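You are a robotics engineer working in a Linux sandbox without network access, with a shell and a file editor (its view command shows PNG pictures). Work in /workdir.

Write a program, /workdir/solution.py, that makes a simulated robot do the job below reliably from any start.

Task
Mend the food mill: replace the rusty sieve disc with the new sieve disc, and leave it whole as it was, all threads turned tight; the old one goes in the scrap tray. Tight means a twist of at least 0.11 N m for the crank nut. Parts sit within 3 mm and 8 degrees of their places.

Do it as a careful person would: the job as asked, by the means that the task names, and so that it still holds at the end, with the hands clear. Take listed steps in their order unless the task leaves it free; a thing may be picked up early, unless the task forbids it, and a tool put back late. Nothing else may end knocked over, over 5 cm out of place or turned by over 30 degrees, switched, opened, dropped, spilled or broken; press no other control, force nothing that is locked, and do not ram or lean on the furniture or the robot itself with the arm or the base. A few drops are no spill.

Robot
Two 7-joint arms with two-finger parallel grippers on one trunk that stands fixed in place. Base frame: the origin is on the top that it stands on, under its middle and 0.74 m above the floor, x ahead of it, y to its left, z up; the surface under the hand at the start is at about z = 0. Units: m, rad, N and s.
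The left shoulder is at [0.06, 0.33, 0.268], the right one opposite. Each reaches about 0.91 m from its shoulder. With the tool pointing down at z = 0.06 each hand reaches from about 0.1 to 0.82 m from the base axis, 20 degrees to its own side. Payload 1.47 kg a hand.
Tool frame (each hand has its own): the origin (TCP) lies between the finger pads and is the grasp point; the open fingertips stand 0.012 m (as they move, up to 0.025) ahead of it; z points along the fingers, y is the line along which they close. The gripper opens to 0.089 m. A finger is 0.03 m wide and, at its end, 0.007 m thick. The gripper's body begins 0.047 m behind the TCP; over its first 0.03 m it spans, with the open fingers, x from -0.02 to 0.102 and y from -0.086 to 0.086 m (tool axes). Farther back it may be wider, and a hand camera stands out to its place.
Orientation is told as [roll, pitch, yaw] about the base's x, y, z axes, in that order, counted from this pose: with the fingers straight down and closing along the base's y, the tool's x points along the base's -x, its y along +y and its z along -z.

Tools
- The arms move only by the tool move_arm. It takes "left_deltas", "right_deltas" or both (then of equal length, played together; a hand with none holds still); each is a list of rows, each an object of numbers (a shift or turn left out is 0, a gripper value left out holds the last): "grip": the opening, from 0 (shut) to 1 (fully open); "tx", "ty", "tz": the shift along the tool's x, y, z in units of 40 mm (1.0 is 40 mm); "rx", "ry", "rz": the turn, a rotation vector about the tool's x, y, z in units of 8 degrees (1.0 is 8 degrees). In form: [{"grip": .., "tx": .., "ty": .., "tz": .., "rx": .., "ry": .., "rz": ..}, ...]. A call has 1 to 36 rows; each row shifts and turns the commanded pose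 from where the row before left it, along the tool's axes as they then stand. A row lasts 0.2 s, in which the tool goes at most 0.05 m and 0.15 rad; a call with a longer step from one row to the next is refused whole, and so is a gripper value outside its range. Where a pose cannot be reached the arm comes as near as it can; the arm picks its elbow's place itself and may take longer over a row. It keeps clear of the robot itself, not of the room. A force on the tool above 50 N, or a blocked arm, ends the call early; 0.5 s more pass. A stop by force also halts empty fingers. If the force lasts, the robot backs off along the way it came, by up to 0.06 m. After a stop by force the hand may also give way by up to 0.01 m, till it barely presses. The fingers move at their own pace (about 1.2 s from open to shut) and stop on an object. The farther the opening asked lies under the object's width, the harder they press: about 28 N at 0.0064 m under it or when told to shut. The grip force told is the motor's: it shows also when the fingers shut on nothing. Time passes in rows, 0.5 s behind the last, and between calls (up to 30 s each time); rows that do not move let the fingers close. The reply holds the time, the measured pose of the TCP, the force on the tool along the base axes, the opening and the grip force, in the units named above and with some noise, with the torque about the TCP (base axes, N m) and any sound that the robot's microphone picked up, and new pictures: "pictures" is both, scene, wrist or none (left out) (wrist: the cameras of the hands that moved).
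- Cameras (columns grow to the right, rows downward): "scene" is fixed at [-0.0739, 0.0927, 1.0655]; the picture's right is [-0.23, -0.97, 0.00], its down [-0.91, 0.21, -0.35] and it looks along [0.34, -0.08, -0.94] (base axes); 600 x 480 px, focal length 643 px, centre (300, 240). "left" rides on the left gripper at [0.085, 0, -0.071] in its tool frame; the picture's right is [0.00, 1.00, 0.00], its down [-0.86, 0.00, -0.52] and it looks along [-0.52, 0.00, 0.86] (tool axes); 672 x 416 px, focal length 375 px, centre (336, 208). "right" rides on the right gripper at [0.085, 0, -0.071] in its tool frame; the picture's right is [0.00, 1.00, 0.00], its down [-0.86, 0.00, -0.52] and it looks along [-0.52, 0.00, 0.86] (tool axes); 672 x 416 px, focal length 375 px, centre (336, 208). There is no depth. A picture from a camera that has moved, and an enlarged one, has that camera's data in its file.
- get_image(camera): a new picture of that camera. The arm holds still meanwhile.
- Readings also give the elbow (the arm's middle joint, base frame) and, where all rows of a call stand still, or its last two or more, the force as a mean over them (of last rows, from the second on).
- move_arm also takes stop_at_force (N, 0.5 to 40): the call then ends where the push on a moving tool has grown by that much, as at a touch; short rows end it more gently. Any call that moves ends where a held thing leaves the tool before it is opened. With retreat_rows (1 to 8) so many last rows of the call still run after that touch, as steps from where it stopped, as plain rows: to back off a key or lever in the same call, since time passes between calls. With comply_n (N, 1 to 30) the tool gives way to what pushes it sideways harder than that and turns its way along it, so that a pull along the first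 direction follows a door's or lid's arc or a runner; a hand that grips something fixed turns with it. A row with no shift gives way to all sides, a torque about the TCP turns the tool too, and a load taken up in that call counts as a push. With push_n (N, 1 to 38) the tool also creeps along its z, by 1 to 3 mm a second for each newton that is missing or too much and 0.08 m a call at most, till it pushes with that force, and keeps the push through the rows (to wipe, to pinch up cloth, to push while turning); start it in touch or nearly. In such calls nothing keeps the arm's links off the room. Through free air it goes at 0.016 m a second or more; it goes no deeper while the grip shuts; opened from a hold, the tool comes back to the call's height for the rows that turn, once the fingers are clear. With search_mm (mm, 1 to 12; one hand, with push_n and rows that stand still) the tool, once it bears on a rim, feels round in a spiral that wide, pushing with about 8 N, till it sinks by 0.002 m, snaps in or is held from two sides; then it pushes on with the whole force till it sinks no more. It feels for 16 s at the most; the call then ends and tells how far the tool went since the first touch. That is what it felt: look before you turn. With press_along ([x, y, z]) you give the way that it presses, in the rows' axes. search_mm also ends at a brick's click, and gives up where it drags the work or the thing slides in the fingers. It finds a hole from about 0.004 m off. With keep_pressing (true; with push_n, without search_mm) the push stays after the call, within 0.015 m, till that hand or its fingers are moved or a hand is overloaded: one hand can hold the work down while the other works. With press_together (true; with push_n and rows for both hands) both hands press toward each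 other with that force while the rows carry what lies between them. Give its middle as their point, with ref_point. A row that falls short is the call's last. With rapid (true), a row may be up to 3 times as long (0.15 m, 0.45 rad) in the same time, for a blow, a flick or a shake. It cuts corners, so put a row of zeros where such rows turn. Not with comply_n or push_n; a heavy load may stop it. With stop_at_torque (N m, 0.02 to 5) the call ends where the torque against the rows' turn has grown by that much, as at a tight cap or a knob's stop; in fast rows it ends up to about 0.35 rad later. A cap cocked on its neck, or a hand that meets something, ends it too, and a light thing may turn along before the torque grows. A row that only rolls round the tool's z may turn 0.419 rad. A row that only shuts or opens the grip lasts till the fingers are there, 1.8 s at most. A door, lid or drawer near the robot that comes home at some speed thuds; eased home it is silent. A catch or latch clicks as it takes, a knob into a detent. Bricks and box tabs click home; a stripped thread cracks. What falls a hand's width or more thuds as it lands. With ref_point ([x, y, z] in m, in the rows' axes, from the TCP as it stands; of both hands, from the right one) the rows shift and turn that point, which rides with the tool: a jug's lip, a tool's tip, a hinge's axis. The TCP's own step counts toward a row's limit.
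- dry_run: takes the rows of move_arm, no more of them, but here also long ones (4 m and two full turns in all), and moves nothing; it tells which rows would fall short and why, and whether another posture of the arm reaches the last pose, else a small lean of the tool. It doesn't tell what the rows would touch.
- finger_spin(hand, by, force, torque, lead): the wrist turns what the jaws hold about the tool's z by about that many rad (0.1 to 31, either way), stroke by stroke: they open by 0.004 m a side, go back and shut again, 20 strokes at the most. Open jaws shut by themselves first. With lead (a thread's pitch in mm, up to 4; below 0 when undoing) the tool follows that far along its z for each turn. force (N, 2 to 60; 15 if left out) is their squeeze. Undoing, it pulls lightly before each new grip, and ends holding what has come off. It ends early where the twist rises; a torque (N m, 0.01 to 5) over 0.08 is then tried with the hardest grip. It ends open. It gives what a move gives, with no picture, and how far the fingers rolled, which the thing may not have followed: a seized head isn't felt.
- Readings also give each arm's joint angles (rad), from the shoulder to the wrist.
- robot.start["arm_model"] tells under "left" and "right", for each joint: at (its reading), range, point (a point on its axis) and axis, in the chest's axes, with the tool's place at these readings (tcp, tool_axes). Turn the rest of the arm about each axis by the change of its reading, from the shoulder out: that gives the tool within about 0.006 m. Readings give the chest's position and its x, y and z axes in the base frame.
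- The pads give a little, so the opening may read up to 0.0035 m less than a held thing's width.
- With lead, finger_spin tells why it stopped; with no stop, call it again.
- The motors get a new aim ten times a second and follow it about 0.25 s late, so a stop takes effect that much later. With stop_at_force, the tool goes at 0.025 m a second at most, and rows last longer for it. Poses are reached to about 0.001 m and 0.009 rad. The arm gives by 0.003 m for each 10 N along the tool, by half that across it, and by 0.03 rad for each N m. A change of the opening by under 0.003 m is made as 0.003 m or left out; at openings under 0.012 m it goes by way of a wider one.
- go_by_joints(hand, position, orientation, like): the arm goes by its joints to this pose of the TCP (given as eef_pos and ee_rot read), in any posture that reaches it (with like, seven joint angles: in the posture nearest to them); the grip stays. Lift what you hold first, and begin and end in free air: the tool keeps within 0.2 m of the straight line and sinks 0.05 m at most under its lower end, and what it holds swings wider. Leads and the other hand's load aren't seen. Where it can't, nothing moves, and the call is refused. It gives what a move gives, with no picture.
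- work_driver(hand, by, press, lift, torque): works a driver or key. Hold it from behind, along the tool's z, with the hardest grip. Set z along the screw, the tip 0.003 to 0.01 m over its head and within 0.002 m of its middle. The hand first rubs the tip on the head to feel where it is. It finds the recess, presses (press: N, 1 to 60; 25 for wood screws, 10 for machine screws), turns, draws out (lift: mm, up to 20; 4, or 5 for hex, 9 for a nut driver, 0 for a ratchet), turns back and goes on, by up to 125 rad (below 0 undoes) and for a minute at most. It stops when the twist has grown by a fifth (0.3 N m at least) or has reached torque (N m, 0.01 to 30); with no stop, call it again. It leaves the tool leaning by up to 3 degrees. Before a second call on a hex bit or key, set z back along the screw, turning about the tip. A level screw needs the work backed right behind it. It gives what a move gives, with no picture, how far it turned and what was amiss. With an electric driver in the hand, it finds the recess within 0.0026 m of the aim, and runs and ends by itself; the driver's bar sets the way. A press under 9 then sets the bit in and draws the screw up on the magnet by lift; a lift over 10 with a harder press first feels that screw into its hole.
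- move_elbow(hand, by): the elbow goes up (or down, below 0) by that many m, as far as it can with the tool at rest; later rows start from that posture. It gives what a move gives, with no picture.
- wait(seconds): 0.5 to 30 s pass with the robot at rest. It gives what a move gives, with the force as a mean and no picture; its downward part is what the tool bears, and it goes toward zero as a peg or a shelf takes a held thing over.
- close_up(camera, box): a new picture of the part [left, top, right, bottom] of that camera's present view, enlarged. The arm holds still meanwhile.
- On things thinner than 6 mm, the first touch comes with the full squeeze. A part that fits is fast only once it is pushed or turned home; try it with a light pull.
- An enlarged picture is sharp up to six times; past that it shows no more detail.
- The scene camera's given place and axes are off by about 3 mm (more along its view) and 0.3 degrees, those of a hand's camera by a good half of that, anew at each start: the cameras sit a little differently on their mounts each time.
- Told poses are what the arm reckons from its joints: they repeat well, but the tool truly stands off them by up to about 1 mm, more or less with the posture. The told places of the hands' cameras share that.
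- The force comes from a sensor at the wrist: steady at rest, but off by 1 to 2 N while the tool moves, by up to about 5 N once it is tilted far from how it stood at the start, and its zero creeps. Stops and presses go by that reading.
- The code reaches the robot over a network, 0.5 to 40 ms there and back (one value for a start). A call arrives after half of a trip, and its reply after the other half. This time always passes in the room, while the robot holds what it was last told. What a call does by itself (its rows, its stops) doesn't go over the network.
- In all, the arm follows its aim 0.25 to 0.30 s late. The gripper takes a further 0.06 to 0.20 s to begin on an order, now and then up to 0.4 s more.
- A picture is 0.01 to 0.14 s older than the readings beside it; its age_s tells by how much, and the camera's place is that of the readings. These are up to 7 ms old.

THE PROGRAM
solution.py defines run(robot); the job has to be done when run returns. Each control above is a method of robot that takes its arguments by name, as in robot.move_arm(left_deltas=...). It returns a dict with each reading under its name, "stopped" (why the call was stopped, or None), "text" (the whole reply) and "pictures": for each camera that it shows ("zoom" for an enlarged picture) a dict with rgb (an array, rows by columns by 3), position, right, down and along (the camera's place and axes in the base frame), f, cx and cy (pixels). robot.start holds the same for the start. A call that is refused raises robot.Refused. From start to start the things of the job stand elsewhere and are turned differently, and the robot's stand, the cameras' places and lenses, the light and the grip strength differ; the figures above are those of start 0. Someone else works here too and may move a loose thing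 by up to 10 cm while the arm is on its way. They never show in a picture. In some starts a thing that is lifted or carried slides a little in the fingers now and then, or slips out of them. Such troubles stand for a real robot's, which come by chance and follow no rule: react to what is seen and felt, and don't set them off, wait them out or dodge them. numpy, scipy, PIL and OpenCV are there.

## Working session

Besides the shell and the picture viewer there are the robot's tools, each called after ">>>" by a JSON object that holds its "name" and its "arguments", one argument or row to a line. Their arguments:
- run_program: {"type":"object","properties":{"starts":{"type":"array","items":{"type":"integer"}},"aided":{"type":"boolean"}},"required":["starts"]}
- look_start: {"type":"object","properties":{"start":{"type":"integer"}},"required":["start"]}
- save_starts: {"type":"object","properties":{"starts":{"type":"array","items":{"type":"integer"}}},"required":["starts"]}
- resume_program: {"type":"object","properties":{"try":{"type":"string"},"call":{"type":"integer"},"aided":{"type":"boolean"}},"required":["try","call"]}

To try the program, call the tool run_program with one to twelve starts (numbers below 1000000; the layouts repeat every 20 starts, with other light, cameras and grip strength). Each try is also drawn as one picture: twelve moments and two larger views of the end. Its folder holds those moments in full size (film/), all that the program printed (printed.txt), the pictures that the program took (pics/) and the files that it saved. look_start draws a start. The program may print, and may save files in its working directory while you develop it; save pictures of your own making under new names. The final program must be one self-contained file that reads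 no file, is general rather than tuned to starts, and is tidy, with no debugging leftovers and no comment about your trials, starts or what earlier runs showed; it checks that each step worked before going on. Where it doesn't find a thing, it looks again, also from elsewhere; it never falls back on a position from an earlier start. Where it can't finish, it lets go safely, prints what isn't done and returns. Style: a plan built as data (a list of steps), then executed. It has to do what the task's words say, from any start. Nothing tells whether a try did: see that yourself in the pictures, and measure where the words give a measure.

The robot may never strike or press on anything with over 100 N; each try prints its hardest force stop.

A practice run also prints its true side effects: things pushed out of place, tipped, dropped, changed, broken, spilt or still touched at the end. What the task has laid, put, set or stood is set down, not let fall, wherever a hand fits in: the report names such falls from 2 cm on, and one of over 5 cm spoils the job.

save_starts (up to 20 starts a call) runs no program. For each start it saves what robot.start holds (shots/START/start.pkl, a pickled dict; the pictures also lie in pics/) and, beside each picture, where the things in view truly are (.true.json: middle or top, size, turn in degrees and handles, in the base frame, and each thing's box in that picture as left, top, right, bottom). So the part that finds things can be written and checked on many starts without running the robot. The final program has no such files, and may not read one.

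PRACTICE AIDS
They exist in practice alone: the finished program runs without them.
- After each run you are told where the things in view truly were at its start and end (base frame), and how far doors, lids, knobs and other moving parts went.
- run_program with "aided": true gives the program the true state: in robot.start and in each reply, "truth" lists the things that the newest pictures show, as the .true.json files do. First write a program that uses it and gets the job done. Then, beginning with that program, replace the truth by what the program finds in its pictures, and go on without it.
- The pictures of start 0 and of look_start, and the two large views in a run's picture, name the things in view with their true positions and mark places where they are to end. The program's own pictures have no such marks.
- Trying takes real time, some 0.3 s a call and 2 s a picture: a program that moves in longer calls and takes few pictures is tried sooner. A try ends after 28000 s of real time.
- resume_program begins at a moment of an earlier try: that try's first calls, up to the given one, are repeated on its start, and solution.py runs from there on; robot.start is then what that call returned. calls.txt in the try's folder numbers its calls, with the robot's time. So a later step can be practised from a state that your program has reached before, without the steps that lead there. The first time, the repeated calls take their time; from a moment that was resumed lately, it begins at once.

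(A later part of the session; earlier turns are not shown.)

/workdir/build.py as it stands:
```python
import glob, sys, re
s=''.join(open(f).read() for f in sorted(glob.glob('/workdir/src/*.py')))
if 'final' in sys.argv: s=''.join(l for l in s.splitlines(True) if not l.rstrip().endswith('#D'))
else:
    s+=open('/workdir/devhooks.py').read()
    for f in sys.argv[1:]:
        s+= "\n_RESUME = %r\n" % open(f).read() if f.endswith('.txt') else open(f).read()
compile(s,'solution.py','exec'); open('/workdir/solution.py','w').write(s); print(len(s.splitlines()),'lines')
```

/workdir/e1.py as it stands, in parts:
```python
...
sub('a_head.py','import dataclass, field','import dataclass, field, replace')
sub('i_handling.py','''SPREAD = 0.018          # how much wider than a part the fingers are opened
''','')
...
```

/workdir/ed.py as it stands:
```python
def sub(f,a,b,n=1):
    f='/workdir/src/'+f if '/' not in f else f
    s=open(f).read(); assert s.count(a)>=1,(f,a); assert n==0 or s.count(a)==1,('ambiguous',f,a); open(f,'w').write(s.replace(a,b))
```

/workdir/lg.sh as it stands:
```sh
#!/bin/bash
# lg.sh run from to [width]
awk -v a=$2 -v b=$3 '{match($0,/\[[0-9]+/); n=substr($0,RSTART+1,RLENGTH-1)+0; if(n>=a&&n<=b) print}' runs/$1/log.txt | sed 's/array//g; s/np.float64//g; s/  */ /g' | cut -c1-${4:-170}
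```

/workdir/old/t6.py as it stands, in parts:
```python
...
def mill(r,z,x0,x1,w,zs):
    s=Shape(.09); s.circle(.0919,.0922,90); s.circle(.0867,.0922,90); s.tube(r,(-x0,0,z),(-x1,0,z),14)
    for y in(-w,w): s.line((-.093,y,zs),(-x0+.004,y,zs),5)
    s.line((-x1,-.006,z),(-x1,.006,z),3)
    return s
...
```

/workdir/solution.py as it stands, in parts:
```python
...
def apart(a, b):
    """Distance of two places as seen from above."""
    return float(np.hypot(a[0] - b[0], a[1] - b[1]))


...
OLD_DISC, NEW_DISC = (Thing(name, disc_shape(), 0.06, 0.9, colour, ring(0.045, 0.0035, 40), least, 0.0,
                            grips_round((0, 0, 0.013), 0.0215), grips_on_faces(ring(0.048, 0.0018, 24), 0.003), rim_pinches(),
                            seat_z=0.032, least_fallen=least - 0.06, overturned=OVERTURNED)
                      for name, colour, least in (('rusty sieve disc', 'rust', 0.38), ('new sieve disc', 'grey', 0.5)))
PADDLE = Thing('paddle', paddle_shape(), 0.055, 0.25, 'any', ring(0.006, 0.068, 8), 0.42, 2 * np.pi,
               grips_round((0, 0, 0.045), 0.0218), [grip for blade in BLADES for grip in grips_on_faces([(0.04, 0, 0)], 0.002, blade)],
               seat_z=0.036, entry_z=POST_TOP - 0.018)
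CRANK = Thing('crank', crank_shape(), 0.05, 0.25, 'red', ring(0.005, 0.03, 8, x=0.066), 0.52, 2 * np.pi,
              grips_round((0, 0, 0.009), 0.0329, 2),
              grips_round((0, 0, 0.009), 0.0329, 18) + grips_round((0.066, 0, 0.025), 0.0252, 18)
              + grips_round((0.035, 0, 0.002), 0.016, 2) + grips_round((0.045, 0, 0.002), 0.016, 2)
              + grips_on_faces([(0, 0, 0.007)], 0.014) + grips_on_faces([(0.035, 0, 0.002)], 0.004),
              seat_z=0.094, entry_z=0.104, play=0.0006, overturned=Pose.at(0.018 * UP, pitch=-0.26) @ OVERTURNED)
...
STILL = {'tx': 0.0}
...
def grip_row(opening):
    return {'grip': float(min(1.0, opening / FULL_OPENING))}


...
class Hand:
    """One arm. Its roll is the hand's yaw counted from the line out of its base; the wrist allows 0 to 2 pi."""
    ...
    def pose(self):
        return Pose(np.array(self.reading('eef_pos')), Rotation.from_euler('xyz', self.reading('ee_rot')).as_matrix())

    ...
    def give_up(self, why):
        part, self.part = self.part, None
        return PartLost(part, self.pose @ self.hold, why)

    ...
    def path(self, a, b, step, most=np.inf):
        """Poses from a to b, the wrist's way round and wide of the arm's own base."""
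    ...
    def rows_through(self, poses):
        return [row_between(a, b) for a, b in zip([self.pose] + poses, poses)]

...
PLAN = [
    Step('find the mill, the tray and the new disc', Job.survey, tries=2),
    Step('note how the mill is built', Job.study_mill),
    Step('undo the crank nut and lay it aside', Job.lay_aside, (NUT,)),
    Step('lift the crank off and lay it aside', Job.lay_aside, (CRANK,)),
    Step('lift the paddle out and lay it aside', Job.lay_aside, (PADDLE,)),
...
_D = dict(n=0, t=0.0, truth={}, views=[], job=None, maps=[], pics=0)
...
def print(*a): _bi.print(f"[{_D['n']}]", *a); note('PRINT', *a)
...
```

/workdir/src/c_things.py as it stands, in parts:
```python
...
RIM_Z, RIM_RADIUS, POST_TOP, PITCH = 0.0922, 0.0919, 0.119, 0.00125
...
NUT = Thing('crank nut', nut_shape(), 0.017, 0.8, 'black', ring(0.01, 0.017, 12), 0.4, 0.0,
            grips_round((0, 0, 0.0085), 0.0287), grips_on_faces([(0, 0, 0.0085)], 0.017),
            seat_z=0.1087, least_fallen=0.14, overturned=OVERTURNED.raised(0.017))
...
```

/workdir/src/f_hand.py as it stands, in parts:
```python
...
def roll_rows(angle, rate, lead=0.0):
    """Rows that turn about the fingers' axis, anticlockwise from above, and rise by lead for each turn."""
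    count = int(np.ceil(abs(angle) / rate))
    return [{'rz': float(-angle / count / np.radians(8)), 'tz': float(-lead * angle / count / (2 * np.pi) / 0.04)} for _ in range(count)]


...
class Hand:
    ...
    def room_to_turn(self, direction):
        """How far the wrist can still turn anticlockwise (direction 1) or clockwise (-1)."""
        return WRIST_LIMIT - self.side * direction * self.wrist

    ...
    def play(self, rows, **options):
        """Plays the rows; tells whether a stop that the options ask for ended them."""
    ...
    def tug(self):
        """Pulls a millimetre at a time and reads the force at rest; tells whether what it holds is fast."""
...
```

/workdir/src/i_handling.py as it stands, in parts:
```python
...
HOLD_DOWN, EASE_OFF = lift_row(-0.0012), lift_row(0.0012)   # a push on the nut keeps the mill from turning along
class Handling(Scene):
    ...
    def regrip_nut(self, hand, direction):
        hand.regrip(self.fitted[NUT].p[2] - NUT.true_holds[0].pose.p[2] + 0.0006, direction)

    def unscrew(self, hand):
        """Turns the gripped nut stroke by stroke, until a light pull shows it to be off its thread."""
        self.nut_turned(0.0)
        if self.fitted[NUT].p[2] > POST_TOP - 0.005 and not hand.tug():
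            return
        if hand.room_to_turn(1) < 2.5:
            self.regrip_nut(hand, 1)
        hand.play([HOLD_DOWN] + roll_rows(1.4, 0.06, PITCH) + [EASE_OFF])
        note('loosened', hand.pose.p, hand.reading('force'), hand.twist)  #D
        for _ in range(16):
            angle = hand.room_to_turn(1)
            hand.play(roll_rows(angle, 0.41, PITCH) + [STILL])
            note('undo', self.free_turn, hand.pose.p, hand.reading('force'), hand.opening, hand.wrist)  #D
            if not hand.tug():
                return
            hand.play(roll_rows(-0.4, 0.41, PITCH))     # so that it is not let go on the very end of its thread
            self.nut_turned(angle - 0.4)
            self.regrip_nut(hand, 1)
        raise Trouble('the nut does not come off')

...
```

>>> {"name": "resume_program", "arguments": {
  "try": "runs/066_start447",
  "call": 107,
  "aided": true
}}

```text
start 447: the program ran to its end; ended at 234 s after 25 calls; force stops 0; side effects: mill nut is still touched; picture: runs/069_start447/film.png
truly, at the start (base frame, m): food mill bowl middle [0.304, 0.003, 0.059], turned -71.0 degrees; sieve disc middle [0.245, -0.293, 0.01], turned 118.0 degrees; mill paddle middle [0.316, -0.056, 0.07], turned -71.0 degrees; mill crank middle [0.324, -0.078, 0.11], turned -71.0 degrees; crank nut middle [0.313, -0.048, 0.117], turned -71.0 degrees; rusty sieve disc middle [0.313, -0.048, 0.042], turned -71.0 degrees; scrap tray inside top [0.3, 0.27, 0.004], turned -90.0 degrees; leaflet middle [0.652, -0.005, 0.133], turned -95.0 degrees; scrap tray middle [0.3, 0.27, 0.01], turned -90.0 degrees
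truly, at the end (base frame, m): food mill bowl middle [0.304, 0.003, 0.059], turned -75.0 degrees; sieve disc middle [0.245, -0.293, 0.01], turned 118.0 degrees; mill paddle middle [0.312, -0.057, 0.07], turned -73.0 degrees; mill crank middle [0.32, -0.082, 0.103], turned -73.0 degrees; crank nut middle [0.31, -0.049, 0.126], turned 95.0 degrees; rusty sieve disc middle [0.31, -0.049, 0.042], turned -74.0 degrees; scrap tray inside top [0.3, 0.27, 0.004], turned -90.0 degrees; leaflet middle [0.652, -0.005, 0.133], turned -95.0 degrees; scrap tray middle [0.3, 0.27, 0.01], turned -90.0 degrees
start z 0.1449 yaw 143.2 F [1.3, -0.9, -2.5] twist -0.02 open 0.028 {' bowl': (-74.0, 0, 0.059), 'k nut': (31.0, 0, 0.125), 'crank': (-71.0, 15, 0.106)}
back z 0.1449 yaw 143.2 F [-1.5, -2.9, 2.0] twist -0.01 open 0.0276 {' bowl': (-74.0, 0, 0.059), 'k nut': (31.0, 0, 0.125), 'crank': (-71.0, 16, 0.106)}
in z 0.1444 yaw 85.9 F [-2.5, 1.3, 0.4] twist -0.01 open 0.0276 {' bowl': (-75.0, 0, 0.059), 'k nut': (-26.0, 0, 0.124), 'crank': (-72.0, 16, 0.106)}
push z 0.1444 yaw 85.9 F [-2.5, -0.9, 2.2] twist 0.0 open 0.028 {' bowl': (-75.0, 0, 0.059), 'k nut': (-26.0, 0, 0.124), 'crank': (-72.0, 16, 0.106)}
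undo z 0.1445 yaw 103.0 F [-2.1, -0.7, 2.5] twist -0.02 open 0.028 {' bowl': (-75.0, 0, 0.059), 'k nut': (-9.0, 0, 0.124), 'crank': (-72.0, 16, 0.105)}
undo z 0.1446 yaw 120.4 F [-1.7, -0.7, 3.2] twist -0.04 open 0.028 {' bowl': (-75.0, 0, 0.059), 'k nut': (9.0, 0, 0.124), 'crank': (-72.0, 17, 0.105)}
undo z 0.1447 yaw 137.4 F [-1.8, -1.1, 3.5] twist -0.03 open 0.028 {' bowl': (-75.0, 0, 0.059), 'k nut': (26.0, 0, 0.125), 'crank': (-72.0, 17, 0.105)}
undo z 0.1447 yaw 154.7 F [0.4, 0.8, 2.7] twist 0.0 open 0.028 {' bowl': (-75.0, 0, 0.059), 'k nut': (43.0, 0, 0.125), 'crank': (-72.0, 18, 0.105)}
undo z 0.1446 yaw 172.0 F [-1.2, 0.0, 5.8] twist -0.01 open 0.028 {' bowl': (-75.0, 0, 0.059), 'k nut': (60.0, 0, 0.125), 'crank': (-72.0, 17, 0.105)}
undo z 0.1447 yaw -171.1 F [-0.2, 0.1, 5.5] twist 0.0 open 0.028 {' bowl': (-75.0, 0, 0.059), 'k nut': (77.0, 0, 0.125), 'crank': (-72.0, 17, 0.105)}
undo z 0.1447 yaw -153.6 F [-0.6, 1.3, 5.0] twist -0.01 open 0.028 {' bowl': (-75.0, 0, 0.059), 'k nut': (95.0, 0, 0.125), 'crank': (-71.0, 18, 0.105)}
up z 0.1448 yaw -153.6 F [1.2, 2.2, 0.3] twist -0.01 open 0.028 {' bowl': (-75.0, 0, 0.059), 'k nut': (95.0, 0, 0.125), 'crank': (-72.0, 18, 0.105)}
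up z 0.1464 yaw -153.6 F [0.7, 1.2, 0.0] twist -0.02 open 0.028 {' bowl': (-75.0, 0, 0.059), 'k nut': (95.0, 0, 0.126), 'crank': (-73.0, 21, 0.103)}
```

```bash
cd /workdir; python3 - <<'E'
from ed import sub
sub('i_handling.py', """        if self.fitted[NUT].p[2] > POST_TOP - 0.005 and not hand.tug():
            return
        if hand.room_to_turn(1) < 2.5:
            self.regrip_nut(hand, 1)
        hand.play([HOLD_DOWN] + roll_rows(1.4, 0.06, PITCH) + [EASE_OFF])
""", """        at_tip = self.fitted[NUT].p[2] > POST_TOP - 0.005
        if at_tip and not hand.tug():
            return
        if hand.room_to_turn(1) < 2.5:
            self.regrip_nut(hand, 1)
        if at_tip:      # a nut that has only just caught its thread leaves it under a pull
            hand.play([EASE_OFF] + roll_rows(1.4, 0.06, PITCH), stop_at_torque=0.08)
            if not hand.tug():
                return
        else:
            hand.play([HOLD_DOWN] + roll_rows(1.4, 0.06, PITCH) + [EASE_OFF])
""")
E
python3 build.py runs/066_start447/state_98.txt
```

```text
2358 lines
```

>>> {"name": "resume_program", "arguments": {
  "try": "runs/066_start447",
  "call": 98,
  "aided": true
}}

```text
start 447: the program ran to its end; ended at 687 s after 256 calls; force stops 0; side effects: none; picture: runs/070_start447/film.png
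truly, at the start (base frame, m): food mill bowl middle [0.304, 0.003, 0.059], turned -71.0 degrees; sieve disc middle [0.245, -0.293, 0.01], turned 118.0 degrees; mill paddle middle [0.316, -0.056, 0.07], turned -71.0 degrees; mill crank middle [0.324, -0.078, 0.11], turned -71.0 degrees; crank nut middle [0.313, -0.048, 0.117], turned -71.0 degrees; rusty sieve disc middle [0.313, -0.048, 0.042], turned -71.0 degrees; scrap tray inside top [0.3, 0.27, 0.004], turned -90.0 degrees; leaflet middle [0.652, -0.005, 0.133], turned -95.0 degrees; scrap tray middle [0.3, 0.27, 0.01], turned -90.0 degrees
truly, at the end (base frame, m): food mill bowl middle [0.303, 0.001, 0.059], turned -74.0 degrees; sieve disc middle [0.309, -0.051, 0.042], turned 161.0 degrees; mill paddle middle [0.312, -0.059, 0.07], turned -72.0 degrees; mill crank middle [0.319, -0.081, 0.11], turned -73.0 degrees; crank nut middle [0.309, -0.051, 0.117], turned -144.0 degrees; rusty sieve disc middle [0.301, 0.272, 0.014], turned -30.0 degrees; scrap tray inside top [0.3, 0.27, 0.004], turned -90.0 degrees
[354] The mill is mended.
```

```bash
cd /workdir; python3 build.py runs/064_start432/state_101.txt
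```

```text
2358 lines
```

>>> {"name": "resume_program", "arguments": {
  "try": "runs/064_start432",
  "call": 101,
  "aided": true
}}

```text
start 432: the program ran to its end; ended at 698 s after 271 calls; force stops 0; side effects: none; picture: runs/071_start432/film.png
truly, at the start (base frame, m): food mill bowl middle [0.407, 0.007, 0.059], turned -90.0 degrees; sieve disc middle [0.116, -0.158, 0.01], turned -53.0 degrees; mill paddle middle [0.399, -0.053, 0.07], turned -90.0 degrees; mill crank middle [0.399, -0.077, 0.11], turned -90.0 degrees; crank nut middle [0.399, -0.044, 0.117], turned -90.0 degrees; rusty sieve disc middle [0.399, -0.044, 0.042], turned -90.0 degrees; scrap tray inside top [0.3, 0.27, 0.004], turned -90.0 degrees; scrap tray middle [0.3, 0.27, 0.01], turned -90.0 degrees; leaflet middle [0.649, 0.078, 0.133], turned -97.0 degrees
truly, at the end (base frame, m): food mill bowl middle [0.409, 0.007, 0.059], turned -93.0 degrees; sieve disc middle [0.397, -0.043, 0.042], turned -87.0 degrees; rusty sieve disc middle [0.3, 0.272, 0.014], turned -50.0 degrees; scrap tray inside top [0.3, 0.27, 0.004], turned -90.0 degrees
[372] The mill is mended.
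```

```bash
cd /workdir; ./lg.sh 070_start447 98 122 150 | grep -v held; echo; ./lg.sh 071_start432 101 124 150 | grep -v held
```

```text
 [98 0s] ===== undo the crank nut and lay it aside
 [99 0s] chosen right 0.0008 42 0 [ 0.3099 -0.0498 0.1439] [ 0. 0. -0.] 4.6277
 [101 191s] rim 0.965 [ 0.3105 -0.0488 0. ]
 [101 191s] truth food mill bowl err mm [-0.4 -0.2 -0. ] yaw -72.9 -73.0 tilt 0.0 0 at [0.304, 0.003, 0.059]
 [104 195s] near crank nut 0.733 [311.1 -48.9 116.4] -148.3003 [0. 0. 0.] 1
 [104 195s] truth crank nut err mm [ 0.1 0.1 -0.1] yaw -148.3 36.0 tilt 0.0 0 at [0.311, -0.049, 0.125]
 [107 200s] tug 0.1446 [0.6, 0.6, 0.2] 0.5
 [108 201s] tug 0.1447 [0.0, 0.5, -2.8] 0.5
 [111 210s] tug 0.1464 [-0.4, 0.9, 0.0] 0.5
 [112 211s] tug 0.148 [0.1, 0.6, 0.2] 0.5
 [113 212s] tug 0.1487 [0.2, 0.5, 0.3] 0.5
 [114 214s] tug 0.1495 [0.1, 0.5, 0.0] 0.5
 [115 215s] tug 0.1504 [0.4, 0.7, 0.2] 0.5
 [116 216s] tug 0.1514 [0.2, 0.4, 0.2] 0.5
 [117 218s] spot [ 0.36 -0.35 0. ] 0.3053
 [118 218s] chosen right 0.0008 35 0 [ 0.36 -0.35 0.0275] [0. 0. 0.] 3.0
 [122 226s] truth crank nut err mm [-1.6 0.4 -1.3] yaw -107.5 72.0 tilt 1.4 1 at [0.359, -0.351, 0.1]
 [122 226s] ground 96 96

 [101 0s] ===== undo the crank nut and lay it aside
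 [102 0s] chosen right 0.0008 42 0 [ 0.3999 -0.0439 0.144 ] [ 2.8 -1.6 0. ] 5.113
 [105 194s] rim 0.9602 [ 0.3996 -0.0439 0. ]
 [105 194s] handle 0.7692 -90.3063
 [105 194s] truth food mill bowl err mm [0.1 0.4 0. ] yaw -90.3 -90.0 tilt 0.0 0 at [0.408, 0.007, 0.059]
 [108 198s] near crank nut 0.5764 [399.9 -45. 116.5] 55.6348 [ 0. 1.2 -0. ] 1
 [108 198s] truth crank nut err mm [0.9 0. 0. ] yaw 55.6 94.0 tilt 1.2 0 at [0.399, -0.045, 0.125]
 [110 202s] tug 0.1464 [0.2, 0.3, -0.2] 0.1
 [111 204s] tug 0.146 [0.3, 0.2, -0.2] 0.1
 [112 205s] tug 0.1469 [0.2, 0.2, 0.1] 0.1
 [113 207s] tug 0.1476 [0.1, 0.1, 0.0] 0.1
 [114 208s] tug 0.1488 [0.1, 0.0, -0.1] 0.1
 [115 209s] tug 0.1497 [0.2, 0.1, 0.0] 0.1
 [116 211s] spot [ 0.34 -0.26 0. ] 0.2716
 [117 211s] chosen right 0.0007 35 0 [ 0.34 -0.26 0.0275] [0. 0. 0.] 5.1
 [121 218s] truth crank nut err mm [0.4 0.1 0.3] yaw 30.3 68.0 tilt 1.3 2 at [0.34, -0.261, 0.098]
 [121 218s] ground 96 96
 [122 218s] chosen right 0.0 35 0 [ 0.3401 -0.2595 0.0276] [ 0.1 -1.1 0. ] 5.4016
 [124 225s] contact True -0.0 0.2543
```

```bash
cd /workdir; rm -rf old/src_v15; cp -r src old/src_v15; cat xpost.py; echo ------; cat xloop.py
```

```text
# a part leaves the fingers while the hand rises along the post, for testing the recovery
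_post = dict(seen=set(), rng=None)
_feel = Hand.feel
def _feel_drop(self, target, force, slowly=0.01, crawl=0.002):
    job = _D['job']
    if self.part and job and job.mill is not None and apart(self.pose.p, job.mill.p) < 0.01 and target.p[2] - self.pose.p[2] > 0.02 and self.part is not NUT:
        bottom = (self.pose @ self.hold).p[2]
        if _post['rng'] is None: _post['rng'] = np.random.default_rng(int(abs(self.link.robot.start['left_eef_pos'][0] * 1e4 + self.link.robot.start['right_eef_pos'][1] * 1e7)))
        if self.part.name not in _post['seen'] and bottom < POST_TOP - 0.004:
            _post['seen'].add(self.part.name)
            rows = self.rows_through(self.path(self.pose, target, 0.003))
            k = int(_post['rng'].uniform(0, 7))
            print('FORCED DROP', self.part.name, k, len(rows))
            rows[k].update(grip_row(self.opening + 0.004)); rows[k + 2].update(grip_row(0.0))
            try: return self.play(rows, stop_at_force=force)
            finally: note('after drop', self.pose.p, self.reading('force'), self.opening)
    return _feel(self, target, force, slowly, crawl)
Hand.feel = _feel_drop
------

# repeated drops over the mill, for testing the recovery
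STACK = (OLD_DISC, PADDLE, CRANK, NUT)
_LOOP, _LOOP_SEED, _LOOP_SPREAD = [NUT] * 3 + [CRANK] * 2 + [PADDLE] * 3 + [OLD_DISC] * 3, 100, 0.025
_done = set()
def _drop(job, part, k):
    if k in _done: return print('CYCLE OK', part.name)
    for upper in reversed(STACK[STACK.index(part) + 1:]): job.lay_aside(upper)
    for lower in STACK[:STACK.index(part)]: job.fit(lower)
    rng = np.random.default_rng(_LOOP_SEED + k + int(abs(job.left.link.robot.start['left_eef_pos'][0] * 1e4 + job.left.link.robot.start['right_eef_pos'][1] * 1e7)))
    hand = job.fetch(part)
    pose = hand.clear(hand.over(job.mill.p + np.r_[rng.normal(0, _LOOP_SPREAD, 2), 0], 0.1, rng.uniform(1, 5.3)))
    hand.travel(pose.raised(0.03))
    side = rng.normal(0, 0.008, 2) * (rng.random() < 0.5)
    rows = hand.rows_through([Pose(pose.p + np.r_[side * j, 0.03 - 0.0 * j], pose.R) for j in range(1, 5)])
    hand.go(pose); hand.part = None
    hand.play([dict(row, **grip_row(hand.opening + 0.008)) for row in rows[1:]]); hand.play([grip_row(0.0)])
    _done.add(k); raise PartLost(part, hand.pose @ hand.hold, 'was dropped on purpose')
def _loop(): PLAN[3:] = [Step(f'drop {k} {part.name}', _drop, (part, k), tries=9) for k, part in enumerate(_LOOP)]
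_loop()
```

```bash
cd /workdir; cat > xnut.py <<'E'

# the nut leaves the fingers just over the post, several times, for testing the recovery
_nut = dict(count=0, rng=None, starts=0)
def _rng(hand):
    if _nut['rng'] is None: _nut['rng'] = np.random.default_rng(int(abs(hand.link.robot.start['left_eef_pos'][0] * 1e4 + hand.link.robot.start['right_eef_pos'][1] * 1e7)))
    return _nut['rng']
_feel = Hand.feel
def _feel_drop(self, target, force, slowly=0.01, crawl=0.002):
    job = _D['job']
    if self.part is NUT and apart(self.pose.p, job.mill.p) < 0.01:
        rising = target.p[2] - self.pose.p[2] > 0.008
        key, most = ('count', 4) if rising else ('starts', 3)
        if _nut[key] < most and (rising or self.pose.p[2] < 0.156):
            _nut[key] += 1
            rows = self.rows_through(self.path(self.pose, target, 0.003)) + [dict(STILL) for _ in range(3)]
            k = int(_rng(self).uniform(0, 3 if rising else 1))
            print('FORCED DROP', key, k, len(rows))
            rows[k].update(grip_row(self.opening + 0.005))
            if not rising: rows = [rows[0]] + [STILL] * 2
            try: self.play(rows)
            except PartLost: raise
            raise self.give_up('was dropped on purpose')
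    return _feel(self, target, force, slowly, crawl)
Hand.feel = _feel_drop
STACK = (OLD_DISC, PADDLE, CRANK, NUT)
PLAN[3:] = PLAN[9:]
E
python3 build.py xnut.py
```

```text
2382 lines
```

>>> {"name": "run_program", "arguments": {
  "starts": [2,5,7,11,14,17],
  "aided": true
}}

```text
start 2: the program ran to its end; ended at 709 s after 347 calls; force stops 0; side effects: none; picture: runs/072_start2/film.png
truly, at the start (base frame, m): food mill bowl middle [0.318, -0.039, 0.059], turned -91.0 degrees; sieve disc middle [0.332, -0.313, 0.01], turned 16.0 degrees; mill paddle middle [0.309, -0.098, 0.07], turned -91.0 degrees; mill crank middle [0.309, -0.122, 0.11], turned -91.0 degrees; crank nut middle [0.309, -0.09, 0.117], turned -91.0 degrees; rusty sieve disc middle [0.309, -0.09, 0.042], turned -91.0 degrees; scrap tray inside top [0.25, 0.32, 0.004], turned -90.0 degrees; leaflet middle [0.592, -0.04, 0.133], turned -96.0 degrees; scrap tray middle [0.25, 0.32, 0.01], turned -90.0 degrees
truly, at the end (base frame, m): food mill bowl middle [0.317, -0.044, 0.059], turned -92.0 degrees; sieve disc middle [0.332, -0.313, 0.01], turned 16.0 degrees; mill paddle middle [0.305, -0.103, 0.07], turned -96.0 degrees; mill crank middle [0.303, -0.126, 0.11], turned -98.0 degrees; crank nut middle [0.306, -0.095, 0.117], turned -78.0 degrees; rusty sieve disc middle [0.307, -0.095, 0.042], turned -92.0 degrees; scrap tray inside top [0.25, 0.32, 0.004], turned -90.0 degrees
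[89] FORCED DROP count 0 11
[90] undo the crank nut and lay it aside: the crank nut was dropped on purpose
[112] FORCED DROP count 0 11
[113] undo the crank nut and lay it aside: the crank nut was dropped on purpose
[135] FORCED DROP count 0 11
[136] undo the crank nut and lay it aside: the crank nut was dropped on purpose
[159] FORCED DROP count 0 11
[160] undo the crank nut and lay it aside: the crank nut was dropped on purpose
[208] FORCED DROP starts 0 8
[209] start the crank nut on its thread: the crank nut was dropped on purpose
[236] FORCED DROP starts 0 8
[237] start the crank nut on its thread: the crank nut was dropped on purpose
[268] FORCED DROP starts 0 8
[269] start the crank nut on its thread: the crank nut was dropped on purpose
[347] The mill is mended.

start 5: the program ran to its end; ended at 1054 s after 486 calls; force stops 0; side effects: none; picture: runs/072_start5/film.png
truly, at the start (base frame, m): food mill bowl middle [0.38, -0.017, 0.059], turned -60.0 degrees; mill paddle middle [0.402, -0.074, 0.07], turned -60.0 degrees; mill crank middle [0.414, -0.094, 0.11], turned -60.0 degrees; crank nut middle [0.398, -0.066, 0.117], turned -60.0 degrees; rusty sieve disc middle [0.398, -0.066, 0.042], turned -60.0 degrees; scrap tray inside top [0.3, 0.27, 0.004], turned -90.0 degrees; leaflet middle [0.668, -0.004, 0.133], turned -89.0 degrees; scrap tray middle [0.3, 0.27, 0.01], turned -90.0 degrees
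truly, at the end (base frame, m): food mill bowl middle [0.375, -0.021, 0.059], turned -60.0 degrees; sieve disc middle [0.197, -0.311, 0.01], turned 17.0 degrees; mill paddle middle [0.398, -0.077, 0.07], turned -59.0 degrees; mill crank middle [0.41, -0.097, 0.11], turned -61.0 degrees; crank nut middle [0.394, -0.07, 0.117], turned 35.0 degrees; rusty sieve disc middle [0.394, -0.07, 0.042], turned -60.0 degrees; scrap tray inside top [0.3, 0.27, 0.004], turned -90.0 degrees
[87] FORCED DROP count 2 11
[88] undo the crank nut and lay it aside: the crank nut was dropped on purpose
[283] FORCED DROP starts 0 8
[284] start the crank nut on its thread: the crank nut was dropped on purpose
[306] FORCED DROP count 0 11
[307] start the crank nut on its thread: the crank nut was dropped on purpose
[335] FORCED DROP count 0 10
[336] start the crank nut on its thread: the crank nut was dropped on purpose
[357] FORCED DROP count 1 11
[358] start the crank nut on its thread: the crank nut was dropped on purpose
[385] FORCED DROP starts 0 8
[386] start the crank nut on its thread: the crank nut was dropped on purpose
[413] FORCED DROP starts 0 8
[414] start the crank nut on its thread: the crank nut was dropped on purpose
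[486] The mill is mended.

start 7: the program ran to its end; ended at 711 s after 345 calls; force stops 0; side effects: none; picture: runs/072_start7/film.png
truly, at the start (base frame, m): food mill bowl middle [0.304, 0.003, 0.059], turned -71.0 degrees; sieve disc middle [0.245, -0.293, 0.01], turned 118.0 degrees; mill paddle middle [0.316, -0.056, 0.07], turned -71.0 degrees; mill crank middle [0.324, -0.078, 0.11], turned -71.0 degrees; crank nut middle [0.313, -0.048, 0.117], turned -71.0 degrees; rusty sieve disc middle [0.313, -0.048, 0.042], turned -71.0 degrees; scrap tray inside top [0.3, 0.27, 0.004], turned -90.0 degrees; scrap tray middle [0.3, 0.27, 0.01], turned -90.0 degrees; leaflet middle [0.652, -0.005, 0.133], turned -95.0 degrees
truly, at the end (base frame, m): food mill bowl middle [0.304, -0.001, 0.059], turned -76.0 degrees; sieve disc middle [0.245, -0.293, 0.01], turned 118.0 degrees; mill paddle middle [0.31, -0.061, 0.07], turned -78.0 degrees; mill crank middle [0.315, -0.083, 0.11], turned -80.0 degrees; crank nut middle [0.308, -0.052, 0.117], turned 14.0 degrees; rusty sieve disc middle [0.308, -0.052, 0.042], turned -76.0 degrees; scrap tray inside top [0.3, 0.27, 0.004], turned -90.0 degrees
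[88] FORCED DROP count 1 11
[89] undo the crank nut and lay it aside: the crank nut was dropped on purpose
[111] FORCED DROP count 0 11
[112] undo the crank nut and lay it aside: the crank nut was dropped on purpose
[134] FORCED DROP count 1 11
[135] undo the crank nut and lay it aside: the crank nut was dropped on purpose
[158] FORCED DROP count 1 11
[159] undo the crank nut and lay it aside: the crank nut was dropped on purpose
[206] FORCED DROP starts 0 8
[207] start the crank nut on its thread: the crank nut was dropped on purpose
[237] FORCED DROP starts 0 8
[238] start the crank nut on its thread: the crank nut was dropped on purpose
[267] FORCED DROP starts 0 8
[268] start the crank nut on its thread: the crank nut was dropped on purpose
[345] The mill is mended.

start 11: the program ran to its end; ended at 1084 s after 479 calls; force stops 0; side effects: none; picture: runs/072_start11/film.png
truly, at the start (base frame, m): food mill bowl middle [0.263, 0.015, 0.059], turned -96.0 degrees; sieve disc middle [0.296, -0.238, 0.01], turned -105.0 degrees; mill paddle middle [0.248, -0.044, 0.07], turned -96.0 degrees; mill crank middle [0.246, -0.067, 0.11], turned -96.0 degrees; crank nut middle [0.249, -0.035, 0.117], turned -96.0 degrees; rusty sieve disc middle [0.249, -0.035, 0.042], turned -96.0 degrees; scrap tray inside top [0.3, 0.27, 0.004], turned -90.0 degrees; leaflet middle [0.646, 0.01, 0.133], turned -81.0 degrees; scrap tray middle [0.3, 0.27, 0.01], turned -90.0 degrees
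truly, at the end (base frame, m): food mill bowl middle [0.263, 0.015, 0.059], turned -98.0 degrees; mill paddle middle [0.247, -0.043, 0.07], turned -100.0 degrees; mill crank middle [0.242, -0.066, 0.111], turned -102.0 degrees; crank nut middle [0.248, -0.035, 0.117], turned 76.0 degrees; rusty sieve disc middle [0.248, -0.035, 0.042], turned -98.0 degrees
[92] FORCED DROP count 1 11
[93] undo the crank nut and lay it aside: the crank nut was dropped on purpose
[113] FORCED DROP count 2 11
[114] undo the crank nut and lay it aside: the crank nut was dropped on purpose
[136] FORCED DROP count 1 11
[137] undo the crank nut and lay it aside: the crank nut was dropped on purpose
[159] FORCED DROP count 0 11
[160] undo the crank nut and lay it aside: the crank nut was dropped on purpose
[207] FORCED DROP starts 0 8
[208] start the crank nut on its thread: the crank nut was dropped on purpose
[235] FORCED DROP starts 0 8
[236] start the crank nut on its thread: the crank nut was dropped on purpose
[321] FORCED DROP starts 0 8
[322] start the crank nut on its thread: the crank nut was dropped on purpose
[479] The mill is mended.

start 14: the program ran to its end; ended at 1067 s after 489 calls; force stops 0; side effects: none; picture: runs/072_start14/film.png
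truly, at the start (base frame, m): food mill bowl middle [0.251, -0.002, 0.059], turned -91.0 degrees; sieve disc middle [0.272, -0.299, 0.01], turned -34.0 degrees; mill paddle middle [0.24, -0.062, 0.07], turned -91.0 degrees; mill crank middle [0.24, -0.085, 0.11], turned -91.0 degrees; crank nut middle [0.241, -0.053, 0.117], turned -91.0 degrees; rusty sieve disc middle [0.241, -0.053, 0.042], turned -91.0 degrees; leaflet middle [0.569, -0.094, 0.133], turned -78.0 degrees; scrap tray middle [0.3, 0.27, 0.01], turned -90.0 degrees
truly, at the end (base frame, m): food mill bowl middle [0.251, -0.003, 0.059], turned -91.0 degrees; sieve disc middle [0.272, -0.299, 0.01], turned -34.0 degrees; mill paddle middle [0.241, -0.062, 0.07], turned -91.0 degrees; mill crank middle [0.241, -0.085, 0.111], turned -93.0 degrees; crank nut middle [0.242, -0.054, 0.117], turned -4.0 degrees; rusty sieve disc middle [0.242, -0.054, 0.042], turned -91.0 degrees
[88] FORCED DROP count 1 11
[89] undo the crank nut and lay it aside: the crank nut was dropped on purpose
[109] FORCED DROP count 1 11
[110] undo the crank nut and lay it aside: the crank nut was dropped on purpose
[131] FORCED DROP count 1 11
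[132] undo the crank nut and lay it aside: the crank nut was dropped on purpose
[153] FORCED DROP count 2 11
[154] undo the crank nut and lay it aside: the crank nut was dropped on purpose
[201] FORCED DROP starts 0 8
[202] start the crank nut on its thread: the crank nut was dropped on purpose
[293] start the crank nut on its thread: the hand met something on its way to the crank nut
[327] start the crank nut on its thread: the right hand fell short of [ 0.379 -0.435  0.058]
[383] FORCED DROP starts 0 9
[384] start the crank nut on its thread: the crank nut was dropped on purpose
[413] FORCED DROP starts 0 8
[414] start the crank nut on its thread: the crank nut was dropped on purpose
[489] The mill is mended.

start 17: the program ran to its end; ended at 1884 s after 769 calls; force stops 0; side effects: none; picture: runs/072_start17/film.png
truly, at the start (base frame, m): food mill bowl middle [0.205, -0.037, 0.059], turned -84.0 degrees; sieve disc middle [0.202, -0.295, 0.01], turned -111.0 degrees; mill paddle middle [0.202, -0.097, 0.07], turned -84.0 degrees; mill crank middle [0.205, -0.121, 0.11], turned -84.0 degrees; crank nut middle [0.202, -0.089, 0.117], turned -84.0 degrees; rusty sieve disc middle [0.202, -0.089, 0.042], turned -84.0 degrees; scrap tray inside top [0.25, 0.22, 0.004], turned -90.0 degrees; leaflet middle [0.549, 0.059, 0.133], turned -98.0 degrees
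truly, at the end (base frame, m): food mill bowl middle [0.208, -0.04, 0.059], turned -84.0 degrees; sieve disc middle [0.202, -0.295, 0.01], turned -111.0 degrees; mill paddle middle [0.206, -0.1, 0.07], turned -84.0 degrees; mill crank middle [0.208, -0.124, 0.111], turned -86.0 degrees; crank nut middle [0.205, -0.092, 0.117], turned -68.0 degrees; rusty sieve disc middle [0.206, -0.092, 0.042], turned -84.0 degrees; scrap tray inside top [0.25, 0.22, 0.004], turned -90.0 degrees
[90] FORCED DROP count 1 11
[91] undo the crank nut and lay it aside: the crank nut was dropped on purpose
[126] FORCED DROP count 0 11
[127] undo the crank nut and lay it aside: the crank nut was dropped on purpose
[148] FORCED DROP count 0 10
[149] undo the crank nut and lay it aside: the crank nut was dropped on purpose
[334] FORCED DROP starts 0 8
[335] start the crank nut on its thread: the crank nut was dropped on purpose
[459] FORCED DROP count 0 11
[460] start the crank nut on its thread: the crank nut was dropped on purpose
[501] FORCED DROP starts 0 8
[502] start the crank nut on its thread: the crank nut was dropped on purpose
[657] FORCED DROP starts 0 8
[658] start the crank nut on its thread: the crank nut was dropped on purpose
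[769] The mill is mended.
```

```bash
cd /workdir; for d in runs/072_*; do grep snug $d/log.txt | tail -1 | cut -c1-60; done; python3 build.py
```

```text
  [468 1061s] snug 0.19 0.0301 [-1.1, -0.8, 2.7] [ 0.2474 -0
  [478 1046s] snug 0.18 0.0301 [-0.2, -1.0, 3.9] [ 0.2415 -0
  [759 1864s] snug 0.46 0.0275 [0.9, -0.7, 4.1] [ 0.2066 -0.
  [336 688s] snug 0.17 0.0281 [-1.6, -1.4, 2.8] [ 0.3056 -0.
  [475 1034s] snug 0.18 0.0293 [0.1, -0.6, 2.8] [ 0.3934 -0.
  [334 690s] snug 0.19 0.0284 [2.0, 3.4, 1.0] [ 0.308  -0.05
2356 lines
```

>>> {"name": "run_program", "arguments": {
  "starts": [448,449,450,451,452,453,454,455,456,457,458,459],
  "aided": true
}}

```text
start 448: the program ran to its end; ended at 672 s after 344 calls; force stops 0; side effects: none; picture: runs/073_start448/film.png
truly, at the start (base frame, m): food mill bowl middle [0.379, -0.146, 0.059], turned -75.0 degrees; sieve disc middle [0.209, -0.45, 0.01], turned -15.0 degrees; mill paddle middle [0.386, -0.206, 0.07], turned -75.0 degrees; mill crank middle [0.393, -0.228, 0.11], turned -75.0 degrees; crank nut middle [0.384, -0.197, 0.117], turned -75.0 degrees; rusty sieve disc middle [0.384, -0.197, 0.042], turned -75.0 degrees; scrap tray inside top [0.3, 0.12, 0.004], turned -90.0 degrees; leaflet middle [0.647, -0.24, 0.133], turned -89.0 degrees; scrap tray middle [0.3, 0.12, 0.01], turned -90.0 degrees
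truly, at the end (base frame, m): food mill bowl middle [0.376, -0.144, 0.059], turned -72.0 degrees; sieve disc middle [0.384, -0.195, 0.042], turned 47.0 degrees; mill paddle middle [0.386, -0.203, 0.07], turned -72.0 degrees; mill crank middle [0.393, -0.225, 0.111], turned -73.0 degrees; crank nut middle [0.383, -0.195, 0.117], turned 107.0 degrees; rusty sieve disc middle [0.3, 0.12, 0.014], turned -75.0 degrees; scrap tray inside top [0.3, 0.12, 0.004], turned -90.0 degrees
[249] put the crank back: the crank slipped out of the fingers
[344] The mill is mended.

start 449: the program ran to its end; ended at 676 s after 356 calls; force stops 0; side effects: none; picture: runs/073_start449/film.png
truly, at the start (base frame, m): food mill bowl middle [0.321, -0.017, 0.059], turned -90.0 degrees; sieve disc middle [0.227, -0.27, 0.01], turned -167.0 degrees; mill paddle middle [0.313, -0.077, 0.07], turned -90.0 degrees; mill crank middle [0.313, -0.1, 0.11], turned -90.0 degrees; crank nut middle [0.313, -0.068, 0.117], turned -90.0 degrees; rusty sieve disc middle [0.313, -0.068, 0.042], turned -90.0 degrees; scrap tray inside top [0.25, 0.32, 0.004], turned -90.0 degrees; leaflet middle [0.585, 0.006, 0.133], turned -99.0 degrees
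truly, at the end (base frame, m): food mill bowl middle [0.318, -0.016, 0.059], turned -87.0 degrees; sieve disc middle [0.312, -0.068, 0.042], turned -140.0 degrees; mill paddle middle [0.313, -0.076, 0.07], turned -84.0 degrees; mill crank middle [0.315, -0.099, 0.11], turned -86.0 degrees; crank nut middle [0.312, -0.068, 0.117], turned 34.0 degrees; rusty sieve disc middle [0.249, 0.322, 0.014], turned -47.0 degrees; scrap tray inside top [0.25, 0.32, 0.004], turned -90.0 degrees
[356] The mill is mended.

start 450: the program ran to its end; ended at 707 s after 362 calls; force stops 0; side effects: none; picture: runs/073_start450/film.png
truly, at the start (base frame, m): food mill bowl middle [0.347, 0.112, 0.059], turned -95.0 degrees; sieve disc middle [0.162, -0.181, 0.01], turned -6.0 degrees; mill paddle middle [0.332, 0.053, 0.07], turned -95.0 degrees; mill crank middle [0.331, 0.03, 0.11], turned -95.0 degrees; crank nut middle [0.334, 0.062, 0.117], turned -95.0 degrees; rusty sieve disc middle [0.334, 0.062, 0.042], turned -95.0 degrees; scrap tray inside top [0.3, 0.37, 0.004], turned -90.0 degrees; leaflet middle [0.615, 0.063, 0.133], turned -97.0 degrees; scrap tray middle [0.3, 0.37, 0.01], turned -90.0 degrees
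truly, at the end (base frame, m): food mill bowl middle [0.349, 0.113, 0.059], turned -95.0 degrees; sieve disc middle [0.337, 0.062, 0.042], turned -6.0 degrees; mill paddle middle [0.336, 0.054, 0.07], turned -94.0 degrees; mill crank middle [0.334, 0.031, 0.11], turned -96.0 degrees; crank nut middle [0.337, 0.062, 0.117], turned 149.0 degrees; rusty sieve disc middle [0.301, 0.37, 0.014], turned -41.0 degrees; scrap tray inside top [0.3, 0.37, 0.004], turned -90.0 degrees; scrap tray middle [0.3, 0.37, 0.01], turned -90.0 degrees
[362] The mill is mended.

start 451: the program ran to its end; ended at 655 s after 331 calls; force stops 0; side effects: none; picture: runs/073_start451/film.png
truly, at the start (base frame, m): food mill bowl middle [0.263, 0.015, 0.059], turned -96.0 degrees; sieve disc middle [0.296, -0.238, 0.01], turned -105.0 degrees; mill paddle middle [0.248, -0.044, 0.07], turned -96.0 degrees; mill crank middle [0.246, -0.067, 0.11], turned -96.0 degrees; crank nut middle [0.249, -0.035, 0.117], turned -96.0 degrees; rusty sieve disc middle [0.249, -0.035, 0.042], turned -96.0 degrees; scrap tray inside top [0.3, 0.27, 0.004], turned -90.0 degrees; scrap tray middle [0.3, 0.27, 0.01], turned -90.0 degrees; leaflet middle [0.646, 0.01, 0.133], turned -81.0 degrees
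truly, at the end (base frame, m): food mill bowl middle [0.26, 0.01, 0.059], turned -99.0 degrees; sieve disc middle [0.244, -0.04, 0.042], turned -69.0 degrees; mill paddle middle [0.243, -0.048, 0.07], turned -98.0 degrees; mill crank middle [0.239, -0.071, 0.111], turned -100.0 degrees; crank nut middle [0.244, -0.04, 0.117], turned 28.0 degrees; rusty sieve disc middle [0.3, 0.271, 0.014], turned -50.0 degrees; scrap tray inside top [0.3, 0.27, 0.004], turned -90.0 degrees
[331] The mill is mended.

start 452: the program ran to its end; ended at 666 s after 349 calls; force stops 0; side effects: none; picture: runs/073_start452/film.png
truly, at the start (base frame, m): food mill bowl middle [0.407, 0.007, 0.059], turned -90.0 degrees; sieve disc middle [0.116, -0.158, 0.01], turned -53.0 degrees; mill paddle middle [0.399, -0.053, 0.07], turned -90.0 degrees; mill crank middle [0.399, -0.077, 0.11], turned -90.0 degrees; crank nut middle [0.399, -0.044, 0.117], turned -90.0 degrees; rusty sieve disc middle [0.399, -0.044, 0.042], turned -90.0 degrees; scrap tray inside top [0.3, 0.27, 0.004], turned -90.0 degrees; scrap tray middle [0.3, 0.27, 0.01], turned -90.0 degrees; leaflet middle [0.649, 0.078, 0.133], turned -97.0 degrees
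truly, at the end (base frame, m): food mill bowl middle [0.411, 0.009, 0.059], turned -95.0 degrees; rusty sieve disc middle [0.3, 0.27, 0.014], turned -56.0 degrees; scrap tray inside top [0.3, 0.27, 0.004], turned -90.0 degrees
[349] The mill is mended.

start 453: the program ran to its end; ended at 661 s after 346 calls; force stops 0; side effects: none; picture: runs/073_start453/film.png
truly, at the start (base frame, m): food mill bowl middle [0.283, -0.035, 0.059], turned -79.0 degrees; sieve disc middle [0.287, -0.333, 0.01], turned -138.0 degrees; mill paddle middle [0.285, -0.095, 0.07], turned -79.0 degrees; mill crank middle [0.29, -0.119, 0.11], turned -79.0 degrees; crank nut middle [0.284, -0.087, 0.117], turned -79.0 degrees; rusty sieve disc middle [0.284, -0.087, 0.042], turned -79.0 degrees; scrap tray inside top [0.25, 0.27, 0.004], turned -90.0 degrees; leaflet middle [0.56, 0.083, 0.133], turned -101.0 degrees
truly, at the end (base frame, m): food mill bowl middle [0.282, -0.034, 0.059], turned -79.0 degrees; sieve disc middle [0.283, -0.086, 0.042], turned -89.0 degrees; mill paddle middle [0.286, -0.094, 0.07], turned -75.0 degrees; mill crank middle [0.292, -0.116, 0.11], turned -76.0 degrees; crank nut middle [0.283, -0.086, 0.117], turned 6.0 degrees; rusty sieve disc middle [0.251, 0.273, 0.014], turned -62.0 degrees; scrap tray inside top [0.25, 0.27, 0.004], turned -90.0 degrees
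[346] The mill is mended.

start 454: the program ran to its end; ended at 686 s after 353 calls; force stops 0; side effects: none; picture: runs/073_start454/film.png
truly, at the start (base frame, m): food mill bowl middle [0.251, -0.002, 0.059], turned -91.0 degrees; sieve disc middle [0.272, -0.299, 0.01], turned -34.0 degrees; mill paddle middle [0.24, -0.062, 0.07], turned -91.0 degrees; mill crank middle [0.24, -0.085, 0.11], turned -91.0 degrees; crank nut middle [0.241, -0.053, 0.117], turned -91.0 degrees; rusty sieve disc middle [0.241, -0.053, 0.042], turned -91.0 degrees; scrap tray inside top [0.3, 0.27, 0.004], turned -90.0 degrees; leaflet middle [0.569, -0.094, 0.133], turned -78.0 degrees; scrap tray middle [0.3, 0.27, 0.01], turned -90.0 degrees
truly, at the end (base frame, m): food mill bowl middle [0.25, -0.003, 0.059], turned -93.0 degrees; sieve disc middle [0.239, -0.054, 0.042], turned 7.0 degrees; mill paddle middle [0.239, -0.062, 0.07], turned -91.0 degrees; mill crank middle [0.239, -0.086, 0.11], turned -91.0 degrees; crank nut middle [0.239, -0.054, 0.117], turned -103.0 degrees; rusty sieve disc middle [0.3, 0.27, 0.014], turned -50.0 degrees; scrap tray inside top [0.3, 0.27, 0.004], turned -90.0 degrees
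[353] The mill is mended.

start 455: the program ran to its end; ended at 623 s after 318 calls; force stops 0; side effects: none; picture: runs/073_start455/film.png
truly, at the start (base frame, m): food mill bowl middle [0.348, 0.002, 0.059], turned -69.0 degrees; sieve disc middle [0.224, -0.271, 0.01], turned -151.0 degrees; mill paddle middle [0.361, -0.058, 0.07], turned -69.0 degrees; mill crank middle [0.37, -0.079, 0.11], turned -69.0 degrees; crank nut middle [0.358, -0.049, 0.117], turned -69.0 degrees; rusty sieve disc middle [0.358, -0.049, 0.042], turned -69.0 degrees; scrap tray inside top [0.3, 0.27, 0.004], turned -90.0 degrees; scrap tray middle [0.3, 0.27, 0.01], turned -90.0 degrees; leaflet middle [0.65, -0.02, 0.133], turned -96.0 degrees
truly, at the end (base frame, m): food mill bowl middle [0.349, 0.0, 0.059], turned -68.0 degrees; sieve disc middle [0.36, -0.051, 0.042], turned -132.0 degrees; mill paddle middle [0.364, -0.058, 0.07], turned -64.0 degrees; rusty sieve disc middle [0.3, 0.27, 0.014], turned -31.0 degrees; scrap tray inside top [0.3, 0.27, 0.004], turned -90.0 degrees
[318] The mill is mended.

start 456: the program ran to its end; ended at 604 s after 309 calls; force stops 0; side effects: none; picture: runs/073_start456/film.png
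truly, at the start (base frame, m): food mill bowl middle [0.39, -0.142, 0.059], turned -94.0 degrees; sieve disc middle [0.293, -0.42, 0.01], turned -130.0 degrees; mill paddle middle [0.377, -0.201, 0.07], turned -94.0 degrees; mill crank middle [0.376, -0.224, 0.11], turned -94.0 degrees; crank nut middle [0.378, -0.192, 0.117], turned -94.0 degrees; rusty sieve disc middle [0.378, -0.192, 0.042], turned -94.0 degrees; leaflet middle [0.621, -0.137, 0.133], turned -92.0 degrees; scrap tray middle [0.25, 0.17, 0.01], turned -90.0 degrees
truly, at the end (base frame, m): food mill bowl middle [0.387, -0.144, 0.059], turned -90.0 degrees; sieve disc middle [0.378, -0.196, 0.042], turned -86.0 degrees; mill paddle middle [0.379, -0.204, 0.07], turned -89.0 degrees; mill crank middle [0.379, -0.227, 0.11], turned -91.0 degrees; crank nut middle [0.379, -0.196, 0.117], turned 11.0 degrees; rusty sieve disc middle [0.25, 0.173, 0.014], turned -67.0 degrees; scrap tray inside top [0.25, 0.17, 0.004], turned -90.0 degrees
[309] The mill is mended.

start 457: the program ran to its end; ended at 813 s after 387 calls; force stops 0; side effects: none; picture: runs/073_start457/film.png
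truly, at the start (base frame, m): food mill bowl middle [0.205, -0.037, 0.059], turned -84.0 degrees; mill paddle middle [0.202, -0.097, 0.07], turned -84.0 degrees; mill crank middle [0.205, -0.121, 0.11], turned -84.0 degrees; crank nut middle [0.202, -0.089, 0.117], turned -84.0 degrees; rusty sieve disc middle [0.202, -0.089, 0.042], turned -84.0 degrees; scrap tray inside top [0.25, 0.22, 0.004], turned -90.0 degrees; leaflet middle [0.549, 0.059, 0.133], turned -98.0 degrees; scrap tray middle [0.25, 0.22, 0.01], turned -90.0 degrees
truly, at the end (base frame, m): food mill bowl middle [0.204, -0.036, 0.059], turned -86.0 degrees; rusty sieve disc middle [0.249, 0.224, 0.014], turned -80.0 degrees; scrap tray inside top [0.25, 0.22, 0.004], turned -90.0 degrees
[116] lift the crank off and lay it aside: the crank slipped out of the fingers
[288] put the crank back: the crank slipped out of the fingers
[387] The mill is mended.

start 458: the program ran to its end; ended at 719 s after 361 calls; force stops 0; side effects: none; picture: runs/073_start458/film.png
truly, at the start (base frame, m): food mill bowl middle [0.397, 0.076, 0.059], turned -104.0 degrees; mill paddle middle [0.374, 0.02, 0.07], turned -104.0 degrees; mill crank middle [0.369, -0.003, 0.11], turned -104.0 degrees; crank nut middle [0.377, 0.028, 0.117], turned -104.0 degrees; rusty sieve disc middle [0.377, 0.028, 0.042], turned -104.0 degrees; scrap tray inside top [0.3, 0.37, 0.004], turned -90.0 degrees; scrap tray middle [0.3, 0.37, 0.01], turned -90.0 degrees; leaflet middle [0.653, 0.132, 0.133], turned -93.0 degrees
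truly, at the end (base frame, m): food mill bowl middle [0.397, 0.074, 0.059], turned -103.0 degrees; sieve disc middle [0.377, 0.026, 0.042], turned -32.0 degrees; rusty sieve disc middle [0.3, 0.37, 0.014], turned -51.0 degrees; scrap tray inside top [0.3, 0.37, 0.004], turned -90.0 degrees; scrap tray middle [0.3, 0.37, 0.01], turned -90.0 degrees
[130] lift the paddle out and lay it aside: the paddle slipped out of the fingers
[225] put the new disc in: the new sieve disc is not where it was expected
[361] The mill is mended.

start 459: the program ran to its end; ended at 667 s after 338 calls; force stops 0; side effects: none; picture: runs/073_start459/film.png
truly, at the start (base frame, m): food mill bowl middle [0.212, -0.048, 0.059], turned -103.0 degrees; sieve disc middle [0.37, -0.336, 0.01], turned -23.0 degrees; mill paddle middle [0.189, -0.105, 0.07], turned -103.0 degrees; mill crank middle [0.185, -0.128, 0.11], turned -103.0 degrees; crank nut middle [0.192, -0.096, 0.117], turned -103.0 degrees; rusty sieve disc middle [0.192, -0.096, 0.042], turned -103.0 degrees; scrap tray inside top [0.25, 0.22, 0.004], turned -90.0 degrees; leaflet middle [0.535, -0.015, 0.133], turned -88.0 degrees
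truly, at the end (base frame, m): food mill bowl middle [0.212, -0.051, 0.059], turned -105.0 degrees; sieve disc middle [0.19, -0.099, 0.042], turned 28.0 degrees; rusty sieve disc middle [0.249, 0.222, 0.014], turned -75.0 degrees; scrap tray inside top [0.25, 0.22, 0.004], turned -90.0 degrees
[338] The mill is mended.
```

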